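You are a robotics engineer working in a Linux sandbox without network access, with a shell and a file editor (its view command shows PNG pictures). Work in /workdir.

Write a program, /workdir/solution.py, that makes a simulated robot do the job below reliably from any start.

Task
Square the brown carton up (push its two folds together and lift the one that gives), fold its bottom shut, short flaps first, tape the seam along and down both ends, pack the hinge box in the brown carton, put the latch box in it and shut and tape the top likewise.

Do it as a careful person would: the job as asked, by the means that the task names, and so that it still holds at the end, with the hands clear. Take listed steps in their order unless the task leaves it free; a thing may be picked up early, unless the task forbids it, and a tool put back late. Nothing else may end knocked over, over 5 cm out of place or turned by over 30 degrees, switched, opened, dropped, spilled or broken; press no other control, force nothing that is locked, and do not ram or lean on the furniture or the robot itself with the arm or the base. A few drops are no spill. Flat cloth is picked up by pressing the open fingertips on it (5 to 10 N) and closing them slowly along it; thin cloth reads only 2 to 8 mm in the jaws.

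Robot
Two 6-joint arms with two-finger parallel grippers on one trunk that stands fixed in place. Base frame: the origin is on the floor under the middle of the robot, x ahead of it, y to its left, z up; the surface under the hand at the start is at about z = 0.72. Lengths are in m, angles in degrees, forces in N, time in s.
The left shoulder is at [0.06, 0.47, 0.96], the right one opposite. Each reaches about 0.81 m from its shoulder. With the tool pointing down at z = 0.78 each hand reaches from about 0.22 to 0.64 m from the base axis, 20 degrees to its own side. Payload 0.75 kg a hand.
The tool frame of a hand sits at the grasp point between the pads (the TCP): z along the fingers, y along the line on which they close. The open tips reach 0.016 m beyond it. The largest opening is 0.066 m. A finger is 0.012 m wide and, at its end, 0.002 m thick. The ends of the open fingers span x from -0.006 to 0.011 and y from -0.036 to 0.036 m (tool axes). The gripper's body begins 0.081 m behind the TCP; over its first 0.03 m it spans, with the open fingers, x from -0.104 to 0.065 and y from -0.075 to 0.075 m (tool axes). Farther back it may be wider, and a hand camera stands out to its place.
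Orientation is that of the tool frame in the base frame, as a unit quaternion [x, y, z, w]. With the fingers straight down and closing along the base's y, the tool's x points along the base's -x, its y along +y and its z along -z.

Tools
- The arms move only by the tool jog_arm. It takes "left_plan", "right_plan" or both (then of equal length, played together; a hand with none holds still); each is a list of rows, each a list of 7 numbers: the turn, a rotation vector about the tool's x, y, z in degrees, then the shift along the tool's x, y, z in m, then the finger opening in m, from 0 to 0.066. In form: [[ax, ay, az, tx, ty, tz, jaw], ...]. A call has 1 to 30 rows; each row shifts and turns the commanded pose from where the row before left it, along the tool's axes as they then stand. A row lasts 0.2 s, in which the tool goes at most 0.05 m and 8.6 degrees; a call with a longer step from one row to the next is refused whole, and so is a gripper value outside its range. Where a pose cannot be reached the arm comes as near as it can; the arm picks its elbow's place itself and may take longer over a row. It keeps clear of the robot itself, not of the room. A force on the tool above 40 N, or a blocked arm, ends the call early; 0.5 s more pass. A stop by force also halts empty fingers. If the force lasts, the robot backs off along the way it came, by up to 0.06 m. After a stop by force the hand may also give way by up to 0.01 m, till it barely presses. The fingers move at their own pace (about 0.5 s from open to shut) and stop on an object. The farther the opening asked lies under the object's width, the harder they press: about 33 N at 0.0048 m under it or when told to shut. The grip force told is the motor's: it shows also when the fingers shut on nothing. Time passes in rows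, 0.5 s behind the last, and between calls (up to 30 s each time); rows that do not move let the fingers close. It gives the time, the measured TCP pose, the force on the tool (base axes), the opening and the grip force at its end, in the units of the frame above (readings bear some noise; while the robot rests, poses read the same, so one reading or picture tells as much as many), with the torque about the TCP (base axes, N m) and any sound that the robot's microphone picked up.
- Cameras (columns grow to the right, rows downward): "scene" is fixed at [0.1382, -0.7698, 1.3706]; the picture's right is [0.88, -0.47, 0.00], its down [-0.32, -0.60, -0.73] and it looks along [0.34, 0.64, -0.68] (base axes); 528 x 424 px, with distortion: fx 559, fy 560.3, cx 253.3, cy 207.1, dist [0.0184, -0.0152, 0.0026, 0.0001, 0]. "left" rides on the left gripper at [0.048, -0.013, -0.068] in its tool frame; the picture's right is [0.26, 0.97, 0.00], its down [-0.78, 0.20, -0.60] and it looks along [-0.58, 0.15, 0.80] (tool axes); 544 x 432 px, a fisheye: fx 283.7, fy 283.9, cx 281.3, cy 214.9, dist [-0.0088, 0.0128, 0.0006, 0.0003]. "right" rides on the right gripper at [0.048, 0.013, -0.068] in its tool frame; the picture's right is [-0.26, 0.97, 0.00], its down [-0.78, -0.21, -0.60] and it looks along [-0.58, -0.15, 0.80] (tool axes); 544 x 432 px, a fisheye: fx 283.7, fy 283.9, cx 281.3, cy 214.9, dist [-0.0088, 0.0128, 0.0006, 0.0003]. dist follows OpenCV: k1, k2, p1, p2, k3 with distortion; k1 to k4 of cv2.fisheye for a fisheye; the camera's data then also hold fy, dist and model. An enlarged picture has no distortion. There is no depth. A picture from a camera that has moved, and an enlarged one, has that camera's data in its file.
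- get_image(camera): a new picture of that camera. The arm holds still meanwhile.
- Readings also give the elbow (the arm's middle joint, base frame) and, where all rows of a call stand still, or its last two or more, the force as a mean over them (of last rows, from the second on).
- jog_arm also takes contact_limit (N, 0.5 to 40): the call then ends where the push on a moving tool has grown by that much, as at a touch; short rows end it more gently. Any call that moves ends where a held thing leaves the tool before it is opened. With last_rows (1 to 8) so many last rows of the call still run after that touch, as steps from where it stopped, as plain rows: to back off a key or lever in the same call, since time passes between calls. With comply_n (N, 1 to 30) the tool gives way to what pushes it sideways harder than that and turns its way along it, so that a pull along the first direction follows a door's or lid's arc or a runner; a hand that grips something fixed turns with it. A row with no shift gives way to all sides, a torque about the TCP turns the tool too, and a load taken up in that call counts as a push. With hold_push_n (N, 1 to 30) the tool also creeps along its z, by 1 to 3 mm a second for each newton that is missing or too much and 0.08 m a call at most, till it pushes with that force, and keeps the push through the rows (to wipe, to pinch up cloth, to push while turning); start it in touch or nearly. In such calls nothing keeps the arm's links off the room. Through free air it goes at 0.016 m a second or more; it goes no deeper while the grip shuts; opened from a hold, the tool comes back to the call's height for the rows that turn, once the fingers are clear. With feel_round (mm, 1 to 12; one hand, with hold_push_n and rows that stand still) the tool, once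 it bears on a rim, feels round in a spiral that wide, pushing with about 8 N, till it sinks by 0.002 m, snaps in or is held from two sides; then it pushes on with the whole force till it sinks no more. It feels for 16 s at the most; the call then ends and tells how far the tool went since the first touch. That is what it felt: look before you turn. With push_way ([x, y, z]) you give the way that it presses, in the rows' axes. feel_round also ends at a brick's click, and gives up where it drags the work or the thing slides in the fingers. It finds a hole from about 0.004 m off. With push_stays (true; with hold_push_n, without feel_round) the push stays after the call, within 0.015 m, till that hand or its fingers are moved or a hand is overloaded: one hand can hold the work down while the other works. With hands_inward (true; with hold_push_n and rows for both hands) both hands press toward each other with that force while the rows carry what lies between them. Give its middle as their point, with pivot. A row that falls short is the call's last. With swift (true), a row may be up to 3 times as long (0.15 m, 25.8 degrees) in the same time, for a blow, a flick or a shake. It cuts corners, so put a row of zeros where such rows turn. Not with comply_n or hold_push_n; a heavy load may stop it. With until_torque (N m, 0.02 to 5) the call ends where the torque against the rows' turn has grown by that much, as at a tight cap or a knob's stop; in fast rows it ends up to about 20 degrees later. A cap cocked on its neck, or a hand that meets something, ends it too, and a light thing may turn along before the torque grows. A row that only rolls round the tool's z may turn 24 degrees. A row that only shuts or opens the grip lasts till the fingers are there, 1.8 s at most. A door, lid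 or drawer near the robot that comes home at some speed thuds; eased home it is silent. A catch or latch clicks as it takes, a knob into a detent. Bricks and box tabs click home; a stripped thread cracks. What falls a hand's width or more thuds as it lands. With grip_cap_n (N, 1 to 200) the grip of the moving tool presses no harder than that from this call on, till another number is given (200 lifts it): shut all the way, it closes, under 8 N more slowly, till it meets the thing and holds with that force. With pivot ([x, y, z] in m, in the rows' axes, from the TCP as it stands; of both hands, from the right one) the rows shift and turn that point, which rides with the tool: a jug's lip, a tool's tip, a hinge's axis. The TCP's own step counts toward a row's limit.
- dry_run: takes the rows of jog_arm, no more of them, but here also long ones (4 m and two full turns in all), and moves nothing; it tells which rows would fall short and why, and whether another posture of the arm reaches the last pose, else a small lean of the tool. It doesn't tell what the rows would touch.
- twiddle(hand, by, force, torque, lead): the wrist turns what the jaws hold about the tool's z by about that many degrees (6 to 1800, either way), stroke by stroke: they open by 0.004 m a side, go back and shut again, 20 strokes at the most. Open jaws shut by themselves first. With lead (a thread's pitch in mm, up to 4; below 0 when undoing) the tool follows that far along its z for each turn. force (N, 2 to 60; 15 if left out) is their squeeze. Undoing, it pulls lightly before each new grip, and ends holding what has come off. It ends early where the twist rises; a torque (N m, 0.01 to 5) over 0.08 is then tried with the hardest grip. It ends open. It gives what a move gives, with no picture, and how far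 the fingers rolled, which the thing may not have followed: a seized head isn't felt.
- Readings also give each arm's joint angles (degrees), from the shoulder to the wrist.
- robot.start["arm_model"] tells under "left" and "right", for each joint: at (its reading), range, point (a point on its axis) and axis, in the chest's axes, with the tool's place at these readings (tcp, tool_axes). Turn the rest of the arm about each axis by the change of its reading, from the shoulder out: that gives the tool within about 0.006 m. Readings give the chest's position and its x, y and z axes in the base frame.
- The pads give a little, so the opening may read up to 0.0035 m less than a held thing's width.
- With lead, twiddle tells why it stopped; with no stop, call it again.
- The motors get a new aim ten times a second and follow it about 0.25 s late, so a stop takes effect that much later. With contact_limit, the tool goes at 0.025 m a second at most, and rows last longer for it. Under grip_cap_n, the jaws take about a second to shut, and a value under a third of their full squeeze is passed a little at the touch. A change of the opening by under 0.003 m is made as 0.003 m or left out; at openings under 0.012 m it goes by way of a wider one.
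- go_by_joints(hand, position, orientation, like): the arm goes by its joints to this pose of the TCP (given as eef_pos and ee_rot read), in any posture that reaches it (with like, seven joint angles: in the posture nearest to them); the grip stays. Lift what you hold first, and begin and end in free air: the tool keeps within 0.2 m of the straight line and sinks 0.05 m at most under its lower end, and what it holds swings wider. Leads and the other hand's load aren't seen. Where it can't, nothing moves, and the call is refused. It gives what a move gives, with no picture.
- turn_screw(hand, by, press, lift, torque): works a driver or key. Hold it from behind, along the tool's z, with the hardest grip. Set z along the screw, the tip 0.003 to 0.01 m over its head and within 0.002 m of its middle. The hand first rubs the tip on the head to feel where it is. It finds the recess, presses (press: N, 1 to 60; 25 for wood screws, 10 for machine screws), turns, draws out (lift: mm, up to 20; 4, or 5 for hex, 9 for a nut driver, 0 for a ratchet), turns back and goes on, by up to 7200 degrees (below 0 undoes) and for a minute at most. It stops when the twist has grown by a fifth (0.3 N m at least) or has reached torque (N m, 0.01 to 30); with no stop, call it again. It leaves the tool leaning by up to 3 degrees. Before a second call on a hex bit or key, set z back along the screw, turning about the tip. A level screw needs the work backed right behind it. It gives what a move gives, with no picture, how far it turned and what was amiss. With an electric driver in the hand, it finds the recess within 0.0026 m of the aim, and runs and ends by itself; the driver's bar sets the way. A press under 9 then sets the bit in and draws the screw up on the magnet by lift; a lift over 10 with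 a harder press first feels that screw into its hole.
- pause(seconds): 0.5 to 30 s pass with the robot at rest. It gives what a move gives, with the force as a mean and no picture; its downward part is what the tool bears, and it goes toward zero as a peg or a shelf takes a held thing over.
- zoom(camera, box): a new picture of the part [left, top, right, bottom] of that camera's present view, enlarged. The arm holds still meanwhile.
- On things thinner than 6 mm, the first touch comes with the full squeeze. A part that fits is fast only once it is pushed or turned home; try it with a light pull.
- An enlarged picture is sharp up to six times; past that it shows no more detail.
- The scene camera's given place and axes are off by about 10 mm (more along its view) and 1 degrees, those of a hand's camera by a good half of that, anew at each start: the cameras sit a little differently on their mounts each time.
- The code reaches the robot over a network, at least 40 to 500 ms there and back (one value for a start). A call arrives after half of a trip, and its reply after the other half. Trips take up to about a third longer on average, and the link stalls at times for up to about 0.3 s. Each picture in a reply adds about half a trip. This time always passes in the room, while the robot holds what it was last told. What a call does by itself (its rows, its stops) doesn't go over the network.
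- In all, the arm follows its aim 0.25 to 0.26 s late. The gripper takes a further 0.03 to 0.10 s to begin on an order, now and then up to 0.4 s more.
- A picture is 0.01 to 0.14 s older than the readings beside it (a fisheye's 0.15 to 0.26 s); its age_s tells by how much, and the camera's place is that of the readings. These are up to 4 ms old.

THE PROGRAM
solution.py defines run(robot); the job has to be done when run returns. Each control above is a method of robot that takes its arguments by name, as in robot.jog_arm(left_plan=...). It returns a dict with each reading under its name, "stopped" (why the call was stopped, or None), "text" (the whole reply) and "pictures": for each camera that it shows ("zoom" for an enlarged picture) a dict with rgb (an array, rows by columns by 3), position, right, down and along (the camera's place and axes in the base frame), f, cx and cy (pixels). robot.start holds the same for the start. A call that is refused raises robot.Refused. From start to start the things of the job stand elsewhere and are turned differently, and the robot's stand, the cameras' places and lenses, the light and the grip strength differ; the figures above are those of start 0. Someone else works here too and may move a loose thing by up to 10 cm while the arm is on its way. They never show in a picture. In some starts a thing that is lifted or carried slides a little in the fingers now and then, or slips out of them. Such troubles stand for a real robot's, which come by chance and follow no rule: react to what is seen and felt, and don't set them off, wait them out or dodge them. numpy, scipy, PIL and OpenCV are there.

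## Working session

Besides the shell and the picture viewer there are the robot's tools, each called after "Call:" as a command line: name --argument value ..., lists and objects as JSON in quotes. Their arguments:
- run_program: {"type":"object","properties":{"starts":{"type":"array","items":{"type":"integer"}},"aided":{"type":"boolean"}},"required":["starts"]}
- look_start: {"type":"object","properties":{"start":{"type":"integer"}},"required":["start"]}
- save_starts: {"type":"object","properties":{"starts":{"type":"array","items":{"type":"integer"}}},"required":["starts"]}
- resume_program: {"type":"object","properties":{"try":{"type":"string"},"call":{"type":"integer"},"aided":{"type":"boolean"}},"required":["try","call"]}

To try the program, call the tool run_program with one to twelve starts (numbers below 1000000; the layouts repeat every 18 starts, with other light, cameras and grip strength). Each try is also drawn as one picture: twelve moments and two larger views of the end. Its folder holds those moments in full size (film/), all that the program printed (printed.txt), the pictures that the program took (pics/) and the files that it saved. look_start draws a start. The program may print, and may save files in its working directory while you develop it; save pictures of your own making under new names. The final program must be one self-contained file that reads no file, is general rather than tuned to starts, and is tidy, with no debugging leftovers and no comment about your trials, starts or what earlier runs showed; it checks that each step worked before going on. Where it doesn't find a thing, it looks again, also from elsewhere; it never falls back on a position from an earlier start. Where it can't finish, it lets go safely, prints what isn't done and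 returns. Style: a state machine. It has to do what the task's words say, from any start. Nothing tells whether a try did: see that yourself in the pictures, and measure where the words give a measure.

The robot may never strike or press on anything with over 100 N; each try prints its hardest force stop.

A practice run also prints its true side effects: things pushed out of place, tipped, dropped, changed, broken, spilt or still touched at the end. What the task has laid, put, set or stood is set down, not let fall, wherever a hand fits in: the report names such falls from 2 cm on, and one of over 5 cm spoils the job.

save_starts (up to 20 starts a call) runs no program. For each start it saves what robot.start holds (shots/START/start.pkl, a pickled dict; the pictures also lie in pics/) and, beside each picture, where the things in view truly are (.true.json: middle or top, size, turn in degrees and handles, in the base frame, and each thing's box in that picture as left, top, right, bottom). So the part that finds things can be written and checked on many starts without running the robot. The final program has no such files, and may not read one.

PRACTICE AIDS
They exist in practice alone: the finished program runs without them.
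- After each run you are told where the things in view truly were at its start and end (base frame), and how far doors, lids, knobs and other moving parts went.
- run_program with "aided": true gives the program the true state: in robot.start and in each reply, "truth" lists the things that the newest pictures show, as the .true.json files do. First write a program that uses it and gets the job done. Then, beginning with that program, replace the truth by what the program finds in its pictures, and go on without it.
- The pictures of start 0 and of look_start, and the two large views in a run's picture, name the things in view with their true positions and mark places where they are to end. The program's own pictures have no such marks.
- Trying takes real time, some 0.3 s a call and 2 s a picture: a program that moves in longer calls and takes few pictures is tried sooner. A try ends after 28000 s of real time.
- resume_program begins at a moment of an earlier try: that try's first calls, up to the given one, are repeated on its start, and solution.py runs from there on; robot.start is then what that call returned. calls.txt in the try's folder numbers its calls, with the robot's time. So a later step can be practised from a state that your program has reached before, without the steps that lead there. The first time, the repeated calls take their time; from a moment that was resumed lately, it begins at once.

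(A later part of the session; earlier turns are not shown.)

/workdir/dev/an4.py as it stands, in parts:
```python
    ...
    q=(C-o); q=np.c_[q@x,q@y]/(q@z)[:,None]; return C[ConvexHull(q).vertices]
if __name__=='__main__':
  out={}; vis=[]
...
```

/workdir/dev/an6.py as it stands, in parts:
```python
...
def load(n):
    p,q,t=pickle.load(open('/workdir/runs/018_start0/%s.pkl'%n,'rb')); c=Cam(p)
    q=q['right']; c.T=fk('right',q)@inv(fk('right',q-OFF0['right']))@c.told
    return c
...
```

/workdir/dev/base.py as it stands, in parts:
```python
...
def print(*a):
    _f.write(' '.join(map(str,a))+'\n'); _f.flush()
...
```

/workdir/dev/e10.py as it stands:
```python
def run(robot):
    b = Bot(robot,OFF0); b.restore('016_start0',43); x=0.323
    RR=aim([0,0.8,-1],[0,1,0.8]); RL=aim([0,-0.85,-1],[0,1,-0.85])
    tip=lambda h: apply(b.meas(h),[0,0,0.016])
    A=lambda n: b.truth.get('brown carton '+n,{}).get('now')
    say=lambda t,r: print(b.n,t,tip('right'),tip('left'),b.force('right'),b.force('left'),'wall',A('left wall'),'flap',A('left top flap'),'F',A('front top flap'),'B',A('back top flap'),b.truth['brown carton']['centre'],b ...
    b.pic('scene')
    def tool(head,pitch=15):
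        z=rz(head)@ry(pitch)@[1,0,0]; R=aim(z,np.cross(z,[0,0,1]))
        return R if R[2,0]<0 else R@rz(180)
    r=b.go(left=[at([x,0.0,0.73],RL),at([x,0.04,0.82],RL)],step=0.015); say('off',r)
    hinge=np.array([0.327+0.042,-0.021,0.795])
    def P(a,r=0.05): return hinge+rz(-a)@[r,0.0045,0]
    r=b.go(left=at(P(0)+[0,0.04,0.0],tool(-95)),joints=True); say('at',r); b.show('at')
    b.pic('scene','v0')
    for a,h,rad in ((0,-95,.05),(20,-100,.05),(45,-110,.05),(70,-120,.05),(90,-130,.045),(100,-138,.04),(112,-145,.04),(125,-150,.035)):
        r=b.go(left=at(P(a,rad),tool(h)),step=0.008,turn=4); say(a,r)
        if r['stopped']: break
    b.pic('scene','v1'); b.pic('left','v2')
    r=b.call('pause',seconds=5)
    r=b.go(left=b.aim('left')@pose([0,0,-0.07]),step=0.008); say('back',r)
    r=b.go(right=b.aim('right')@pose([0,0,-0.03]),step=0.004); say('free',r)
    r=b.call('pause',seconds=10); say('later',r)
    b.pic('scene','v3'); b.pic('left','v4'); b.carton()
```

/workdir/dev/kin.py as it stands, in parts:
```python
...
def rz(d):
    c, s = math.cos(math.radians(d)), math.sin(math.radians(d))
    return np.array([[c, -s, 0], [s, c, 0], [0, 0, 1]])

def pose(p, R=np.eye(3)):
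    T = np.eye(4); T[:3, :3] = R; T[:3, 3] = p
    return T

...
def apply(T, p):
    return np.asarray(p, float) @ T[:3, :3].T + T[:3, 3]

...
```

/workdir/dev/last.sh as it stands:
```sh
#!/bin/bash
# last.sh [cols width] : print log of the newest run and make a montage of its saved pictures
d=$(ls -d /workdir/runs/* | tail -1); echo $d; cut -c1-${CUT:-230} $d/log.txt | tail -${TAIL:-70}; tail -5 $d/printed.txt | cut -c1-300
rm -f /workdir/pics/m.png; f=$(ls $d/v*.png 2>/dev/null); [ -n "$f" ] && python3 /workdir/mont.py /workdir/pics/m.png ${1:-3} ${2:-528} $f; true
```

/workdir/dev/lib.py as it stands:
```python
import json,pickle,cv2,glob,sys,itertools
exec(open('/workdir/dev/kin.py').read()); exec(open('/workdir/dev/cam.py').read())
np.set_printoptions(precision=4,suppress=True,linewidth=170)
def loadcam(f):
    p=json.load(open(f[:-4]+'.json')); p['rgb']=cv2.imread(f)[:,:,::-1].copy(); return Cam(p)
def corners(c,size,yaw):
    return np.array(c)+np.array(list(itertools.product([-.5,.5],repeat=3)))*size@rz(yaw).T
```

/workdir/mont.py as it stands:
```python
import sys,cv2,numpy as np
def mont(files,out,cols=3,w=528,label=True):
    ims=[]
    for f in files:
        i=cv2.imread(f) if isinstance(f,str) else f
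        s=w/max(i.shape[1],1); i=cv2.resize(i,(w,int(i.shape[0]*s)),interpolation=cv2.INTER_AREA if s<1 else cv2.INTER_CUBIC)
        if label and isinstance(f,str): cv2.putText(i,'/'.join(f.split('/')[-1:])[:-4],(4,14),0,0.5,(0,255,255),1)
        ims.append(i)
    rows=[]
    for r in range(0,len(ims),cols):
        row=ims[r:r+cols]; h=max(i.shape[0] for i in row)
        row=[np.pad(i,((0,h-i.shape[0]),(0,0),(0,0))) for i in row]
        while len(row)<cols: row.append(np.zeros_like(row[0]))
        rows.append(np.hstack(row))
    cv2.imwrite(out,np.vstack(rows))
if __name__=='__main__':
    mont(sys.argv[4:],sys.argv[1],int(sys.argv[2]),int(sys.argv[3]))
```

```bash
cd /workdir/dev && CUT=400 ./last.sh 3 528
```

```text
/workdir/runs/024_start0
45 off [ 0.3248 -0.242   0.8728] [0.3193 0.0432 0.8121] [-6.1 -4.9  8.9] [ 6.2 -8.8 -8.1] wall 90.1 flap 0.0 F None B 0.0 [0.329, -0.131, 0.722] 0 
46 at [ 0.325  -0.2415  0.8728] [0.4156 0.0222 0.7923] [-5.3 -2.7  7.7] [-8.4  5.5  6.7] wall 90.3 flap 0.0 F None B 0.0 [0.329, -0.131, 0.722] 0 
[46] at l p[0.417  0.0376 0.7965] d[-3.3 -1.3 -2.7] dr[ 0.2  0.6 -0.1] F[-8.4  5.5  6.7] T[0.32, -0.1, 0.07] gap 0.0 g 25.6 q[  33.   52.   93.  104.   62. -144.] 
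[46] at r p[ 0.3248 -0.2515  0.8853] d[1.8 1.5 2.3] dr[ 0.1 -0.3 -0.5] F[-5.3 -2.7  7.7] T[0.06, 0.11, 0.1] gap 0.0 g 26.0 q[ 20.   2. 134.  57.  44. -23.] 
48 0 [ 0.3252 -0.2414  0.8729] [ 0.418  -0.0161  0.7923] [-4.7 -3.9  7.8] [-9.1  8.6  6.4] wall 90.2 flap 2.8 F None B 0.0 [0.33, -0.13, 0.722] 0 
49 20 [ 0.3253 -0.2414  0.8729] [ 0.4222 -0.0289  0.7923] [-5.6 -4.   8.8] [-7.2 12.   7.8] wall 90.1 flap 15.1 F None B 0.0 [0.333, -0.131, 0.722] 0 
50 45 [ 0.3253 -0.2414  0.8728] [ 0.4147 -0.0462  0.7918] [-5.1 -5.1  9.1] [-9.5 15.1  8.2] wall 90.1 flap 39.1 F None B 0.0 [0.333, -0.131, 0.722] 0 
!! limit left [  38.   64.   50.   81.   67. -126.] [  39.   71.   64.   89.   75. -118.]
51 70 [ 0.3254 -0.2414  0.8728] [ 0.399  -0.0586  0.7919] [-5.1 -4.2  9.1] [-11.1  16.2   7.6] wall 90.1 flap 63.7 F None B 0.0 [0.333, -0.131, 0.722] 0 
!! limit left [  39.   71.   33.   76.   75. -118.] [  40.   78.   50.   81.   84. -111.]
52 90 [ 0.3254 -0.2414  0.8728] [ 0.3975 -0.0591  0.7916] [-4.5 -3.3  9.3] [-11.1  14.8   7.5] wall 90.2 flap 65.0 F None B 0.0 [0.333, -0.131, 0.722] 0 
           ~~~~~^^^^^^^^^
  File "solution.py", line 51, in chain
    T = pose([0.06, 0.47 * s, 0.96], rz(-s * q[0])); F = [T]
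                                             ~^^^
TypeError: 'NoneType' object is not subscriptable
```

View /workdir/pics/m.png

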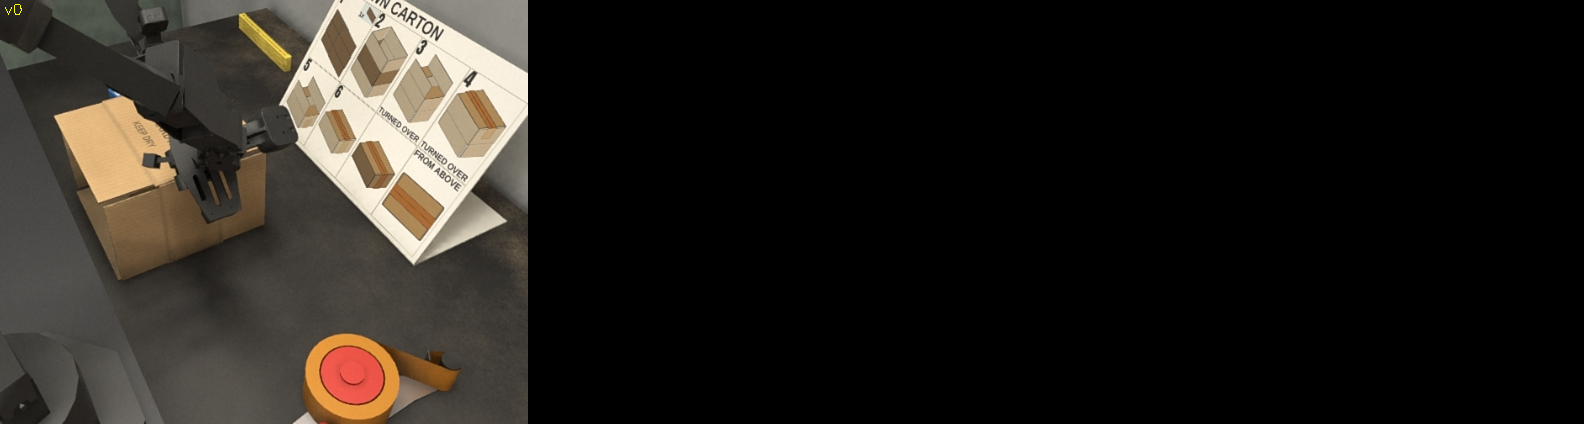

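```bash
cd /workdir/dev && cat > lay.py <<'EOF'
import json,glob,numpy as np,cv2
from lib import *
L={}
for s in range(18):
    d={}
    for f in glob.glob(f'/workdir/shots/{s}/pics/*.true.json'):
        j=json.load(open(f)); j=j if isinstance(j,list) else j.get('things',j)
        for t in j: d[t['name']]=t
    L[s]=d
if __name__=='__main__':
    S=400; im=np.full((3*330,6*320,3),255,np.uint8)
    for s,d in L.items():
        o=np.array([s%6*320+130,s//6*330+320])
        px=lambda P: (o+np.stack([-P[...,1]*S*0.62,-P[...,0]*S*0.62*1.0],-1)).astype(np.int32)
        def rect(c,yaw,a,b,col): cv2.polylines(im,[px(apply(pose([c[0],c[1],0],rz(yaw)),np.array([[a,b,0],[a,-b,0],[-a,-b,0],[-a,b,0]])/2))],True,col,1)
        out=f'{s}: '
        for n,t in d.items():
            if 'carton' in n and n!='brown carton': continue
            if n=='brown carton':
                c=apply(pose(t['centre'],rz(t['yaw'])),[0.075,0,0]); rect(c,t['yaw'],0.37,0.243,(0,100,200)); out+=f"C({c[0]:.2f},{c[1]:.2f},{t['yaw']:.0f}) "
            elif 'size' in t and 'yaw' in t:
                rect(t['centre'],t['yaw'],t['size'][0],t['size'][1],(200,0,0) if 'hinge' in n else (0,180,180) if 'latch' in n else (0,0,255) if 'gun' in n else (100,100,100)); c=t['centre']; out+=f"{n[:7]}({c[0]:.2f},{c[1]:.2f},{t['yaw']:.0f}) "
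        for y in (0.47,-0.47): cv2.circle(im,tuple(px(np.array([0.06,y]))),10,(0,0,0))
        cv2.line(im,tuple(px(np.array([0.19,0.5]))),tuple(px(np.array([0.19,-0.7]))),(0,0,0))
        cv2.putText(im,str(s),tuple(o-[100,250]),0,0.6,(0,0,0)); print(out)
    cv2.imwrite('/workdir/pics/m.png',im)
EOF
python3 lay.py
```

```text
0: C(0.32,-0.21,-90) hinge b(0.39,0.20,-170) latch b(0.44,0.10,175) leaflet(0.70,-0.21,-90) 
1: C(0.45,-0.21,-95) hinge b(0.26,0.11,26) latch b(0.46,0.14,-142) leaflet(0.71,-0.19,-104) red tap(0.39,-0.47,16) 
2: C(0.45,-0.14,-63) hinge b(0.29,0.15,-122) latch b(0.49,0.17,62) red tap(0.50,-0.40,3) leaflet(0.73,-0.05,-82) 
3: C(0.42,-0.28,-82) hinge b(0.35,0.05,33) latch b(0.49,0.14,-133) red tap(0.42,-0.61,-9) leaflet(0.70,-0.24,-101) 
4: C(0.32,-0.21,-90) hinge b(0.29,0.21,125) latch b(0.48,0.16,-110) leaflet(0.70,-0.21,-90) folding(0.73,0.26,-92) 
5: C(0.37,-0.21,-90) hinge b(0.29,0.06,-35) latch b(0.28,0.20,-126) red tap(0.40,-0.56,10) 
6: C(0.42,-0.26,-90) hinge b(0.41,0.12,110) latch b(0.56,0.01,130) red tap(0.45,-0.61,10) 
7: hinge b(0.35,0.10,70) latch b(0.46,0.12,69) leaflet(0.73,-0.31,-92) 
8: C(0.45,-0.08,-69) hinge b(0.32,0.32,80) latch b(0.42,0.20,-90) 
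9: C(0.39,-0.22,-77) hinge b(0.40,0.04,64) latch b(0.52,0.06,-109) leaflet(0.75,-0.27,-91) 
10: C(0.32,-0.13,-81) hinge b(0.29,0.14,69) latch b(0.58,0.05,-109) leaflet(0.72,-0.26,-89) 
11: C(0.29,-0.13,-81) hinge b(0.23,0.20,72) latch b(0.40,0.18,-114) leaflet(0.69,-0.26,-97) red tap(0.38,-0.52,36) 
12: C(0.48,-0.30,-72) hinge b(0.38,0.11,-113) latch b(0.34,-0.03,-12) red tap(0.45,-0.62,22) 
13: C(0.43,-0.28,-116) hinge b(0.30,0.11,-67) latch b(0.44,0.08,-69) leaflet(0.74,-0.22,-99) red tap(0.37,-0.62,-2) 
14: C(0.39,-0.20,-86) hinge b(0.33,0.21,45) latch b(0.46,0.12,118) red tap(0.50,-0.53,20) leaflet(0.79,-0.13,-93) 
15: C(0.48,-0.12,-96) hinge b(0.29,0.20,-111) latch b(0.48,0.15,143) 
16: C(0.44,-0.14,-94) hinge b(0.35,0.20,77) latch b(0.26,0.23,85) leaflet(0.75,-0.16,-90) 
17: C(0.36,-0.06,-112) hinge b(0.45,0.21,82) latch b(0.56,0.33,-9) leaflet(0.71,-0.09,-83) 
```

View /workdir/pics/m.png

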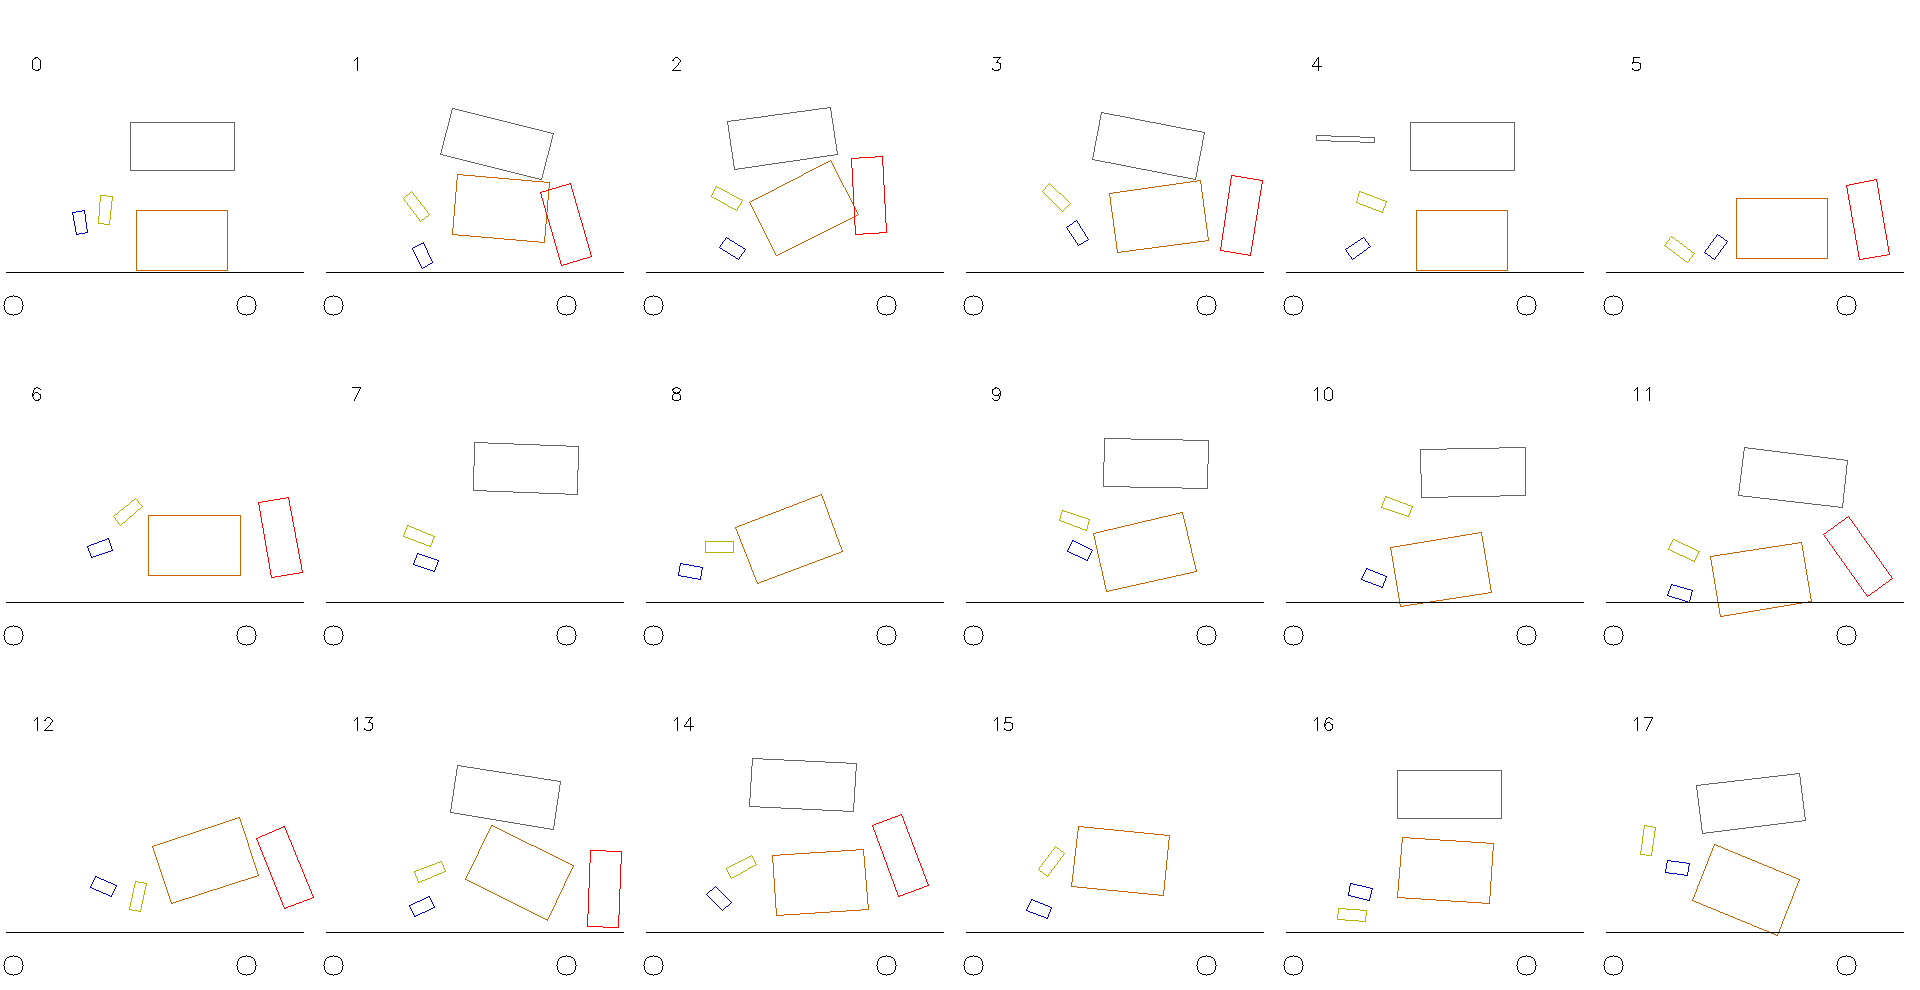

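```bash
cd /workdir && python3 mont.py pics/m2.png 6 320 $(for s in $(seq 0 17); do echo shots/$s/pics/000_scene.png; done)
```

```text
(no output)
```

View /workdir/pics/m2.png

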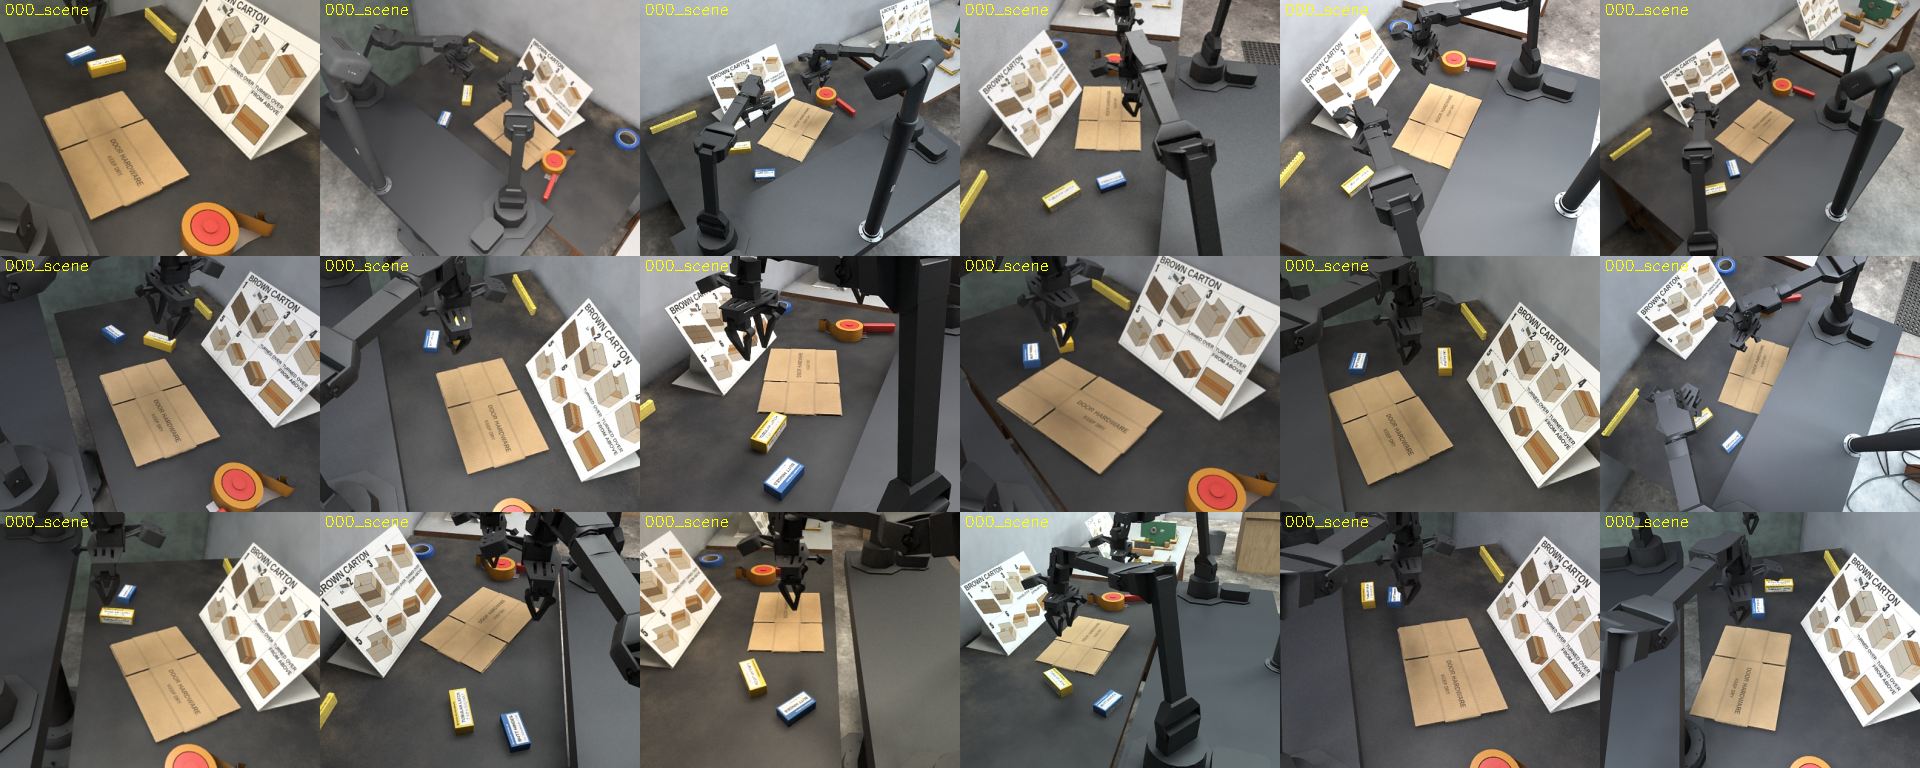

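```bash
cd /workdir; ls; ls dev runs; cat dev/kin.py; cat dev/cam.py; cat dev/mk.sh dev/last.sh
```

```text
__pycache__
dev
mont.py
pics
runs
shots
solution.py
start0
dev:
an1.py
an2.py
an3.py
an4.py
an5.py
an6.py
base.py
cam.py
e1.py
e10.py
e2.py
e3.py
e4.py
e5.py
e6.py
e7.py
e8.py
e9.py
gunlib.py
kin.py
last.sh
lay.py
lib.py
mk.sh
poses.pkl
tour.py

runs:
002_start1
003_start0
004_start0
005_start0
006_start0
007_start0
007_start14
008_start0
009_start0
010_start0
011_start0
012_start0
013_start0
014_start0
015_start0
016_start0
017_start0
018_start0
019_start0
020_start0
021_start0
022_start0
023_start0
024_start0
import math
import numpy as np
from scipy.spatial.transform import Rotation as Rot

def unit(v):
    v = np.asarray(v, float)
    return v / np.linalg.norm(v)

def rot(axis, deg):
    return Rot.from_rotvec(unit(axis) * np.radians(deg)).as_matrix()

def rx(d):
    c, s = math.cos(math.radians(d)), math.sin(math.radians(d))
    return np.array([[1, 0, 0], [0, c, -s], [0, s, c]])

def ry(d):
    c, s = math.cos(math.radians(d)), math.sin(math.radians(d))
    return np.array([[c, 0, s], [0, 1, 0], [-s, 0, c]])

def rz(d):
    c, s = math.cos(math.radians(d)), math.sin(math.radians(d))
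    return np.array([[c, -s, 0], [s, c, 0], [0, 0, 1]])

def pose(p, R=np.eye(3)):
    T = np.eye(4); T[:3, :3] = R; T[:3, 3] = p
    return T

def inv(T):
    return pose(-T[:3, :3].T @ T[:3, 3], T[:3, :3].T)

def apply(T, p):
    return np.asarray(p, float) @ T[:3, :3].T + T[:3, 3]

def rotvec(R):
    return Rot.from_matrix(R).as_rotvec(degrees=True)

def aim(z, y):
    """Tool axes with the fingers along z and closing as nearly along y as can be."""
    z = unit(z); x = unit(np.cross(y, z))
    return np.column_stack([x, np.cross(z, x), z])

DOWN = aim([0, 0, -1], [0, 1, 0])
SIDE = {'left': 1, 'right': -1}
LIM = np.array([[-175, 175], [-104, 70], [2, 178], [-175, 175], [-105, 126], [-175, 175]], float)
UPPER, FORE, HAND, KNEE = 0.30594, 0.3, 0.1997, 11.31
TOOL0 = np.array([[0, 0, 1], [0, 1, 0], [-1, 0, 0]], float)

def chain(hand, q):
    """Frames after each of the six joints, and the tool pose."""
    s = SIDE[hand]
    T = pose([0.06, 0.47 * s, 0.96], rz(-s * q[0])); F = [T]
    T = T @ pose([0, 0, 0], ry(q[1])); F.append(T)
    T = T @ pose([0.06, 0, 0.3], ry(q[2] - 90)); F.append(T)
    T = T @ pose([0.2, 0, 0], rx(-s * q[3])); F.append(T)
    T = T @ pose([0.1, 0, 0], ry(q[4])); F.append(T)
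    T = T @ pose([0.1047, 0, 0], rx(-s * q[5])); F.append(T)
    return F, T @ pose([HAND - 0.1047, 0, 0], TOOL0)

def fk(hand, q):
    return chain(hand, q)[1]

def wrap(a):
    return (a + 180.0) % 360.0 - 180.0

def ik(hand, T, near=None):
    """Joint angles (elbow up) for a tool pose, with the wrist as near as can be to the given angles."""
    s = SIDE[hand]
    w = T[:3, 3] - HAND * T[:3, 2] - [0.06, 0.47 * s, 0.96]
    head = np.degrees(np.arctan2(w[1], w[0])); r = np.hypot(w[0], w[1]); d = np.linalg.norm(w)
    if d > UPPER + FORE - 1e-4: return None
    a = np.degrees(np.arccos((UPPER**2 + d * d - FORE**2) / (2 * UPPER * d)))
    b = np.degrees(np.arccos((UPPER**2 + FORE**2 - d * d) / (2 * UPPER * FORE)))
    q2 = np.degrees(np.arctan2(r, w[2])) - a - KNEE
    q3 = 180 - b + KNEE
    M = (rz(head) @ ry(q2 + q3 - 90)).T @ T[:3, :3] @ TOOL0.T
    a5 = np.degrees(np.arccos(np.clip(M[0, 0], -1, 1)))
    a4 = np.degrees(np.arctan2(M[1, 0], -M[2, 0])); a6 = np.degrees(np.arctan2(M[0, 1], M[0, 2]))
    q = np.array([-s * head, q2, q3, -s * a4, a5, -s * a6])
    if near is None: return q
    both = [near + wrap(v - near) for v in (q, q * [1, 1, 1, 1, -1, 1] + [0, 0, 0, 180, 0, 180])]
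    return min(both, key=lambda v: np.abs(v - near).sum())
class Cam:
    """A picture with its camera: world points to pixels and back."""
    def __init__(s, p, T=None):
        s.rgb = p.get('rgb'); s.f = p['f']; s.fy = p.get('fy', p['f']); s.cx = p['cx']; s.cy = p['cy']
        s.model = p.get('model', 'plain'); s.k = np.asarray(p.get('dist', np.zeros(5)), float)
        u, _, v = np.linalg.svd(np.column_stack([p['right'], p['down'], p['along']]))
        s.told = pose(p['position'], u @ v)
        s.T = s.told if T is None else T
    def pix(s, P, T=None):
        T = s.T if T is None else T
        c = (np.asarray(P, float) - T[:3, 3]) @ T[:3, :3]
        x, y, z = c[..., 0], c[..., 1], c[..., 2]; k = s.k
        if s.model == 'fisheye':
            r = np.maximum(np.hypot(x, y), 1e-9); t = np.arctan2(r, z); t2 = t * t
            d = t * (1 + t2 * (k[0] + t2 * (k[1] + t2 * (k[2] + t2 * k[3])))) / r
            x, y = x * d, y * d
        else:
            z = np.maximum(z, 1e-3); x, y = x / z, y / z
            if s.model == 'radial':
                r2 = np.minimum(x * x + y * y, 1.5); d = 1 + r2 * (k[0] + r2 * (k[1] + r2 * k[4]))
                x, y = x * d + 2 * k[2] * x * y + k[3] * (r2 + 2 * x * x), y * d + k[2] * (r2 + 2 * y * y) + 2 * k[3] * x * y
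        return np.stack([s.f * x + s.cx, s.fy * y + s.cy], -1)
    def ray(s, uv):
        uv = np.asarray(uv, float); k = s.k
        x, y = (uv[..., 0] - s.cx) / s.f, (uv[..., 1] - s.cy) / s.fy
        if s.model == 'fisheye':
            d = np.maximum(np.hypot(x, y), 1e-9); t = d.copy()
            for _ in range(6):
                t2 = t * t; t = d / (1 + t2 * (k[0] + t2 * (k[1] + t2 * (k[2] + t2 * k[3]))))
            c = np.stack([x / d * np.sin(t), y / d * np.sin(t), np.cos(t)], -1)
        else:
            if s.model == 'radial':
                x0, y0 = x, y
                for _ in range(5):
                    r2 = x * x + y * y; d = 1 + r2 * (k[0] + r2 * (k[1] + r2 * k[4]))
                    x, y = (x0 - 2 * k[2] * x * y - k[3] * (r2 + 2 * x * x)) / d, (y0 - k[2] * (r2 + 2 * y * y) - 2 * k[3] * x * y) / d
            c = np.stack([x, y, np.ones_like(x)], -1); c = c / np.linalg.norm(c, axis=-1, keepdims=True)
        return c @ s.T[:3, :3].T
    def on_level(s, uv, z):
        d = s.ray(uv); o = s.T[:3, 3]
        return o + d * ((z - o[2]) / np.minimum(d[..., 2], -1e-3))[..., None]

def nudge(T, d):
    """The pose T shifted by d[:3] (m) and turned by d[3:] (degrees), both in base axes."""
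    return pose(T[:3, 3] + d[:3], Rot.from_rotvec(d[3:6], degrees=True).as_matrix() @ T[:3, :3])
#!/bin/bash
# mk.sh exp.py : build solution.py from the library and one experiment
cd /workdir/dev; cat kin.py base.py "$@" > ../solution.py; python3 -m py_compile ../solution.py
#!/bin/bash
# last.sh [cols width] : print log of the newest run and make a montage of its saved pictures
d=$(ls -d /workdir/runs/* | tail -1); echo $d; cut -c1-${CUT:-230} $d/log.txt | tail -${TAIL:-70}; tail -5 $d/printed.txt | cut -c1-300
rm -f /workdir/pics/m.png; f=$(ls $d/v*.png 2>/dev/null); [ -n "$f" ] && python3 /workdir/mont.py /workdir/pics/m.png ${1:-3} ${2:-528} $f; true
```

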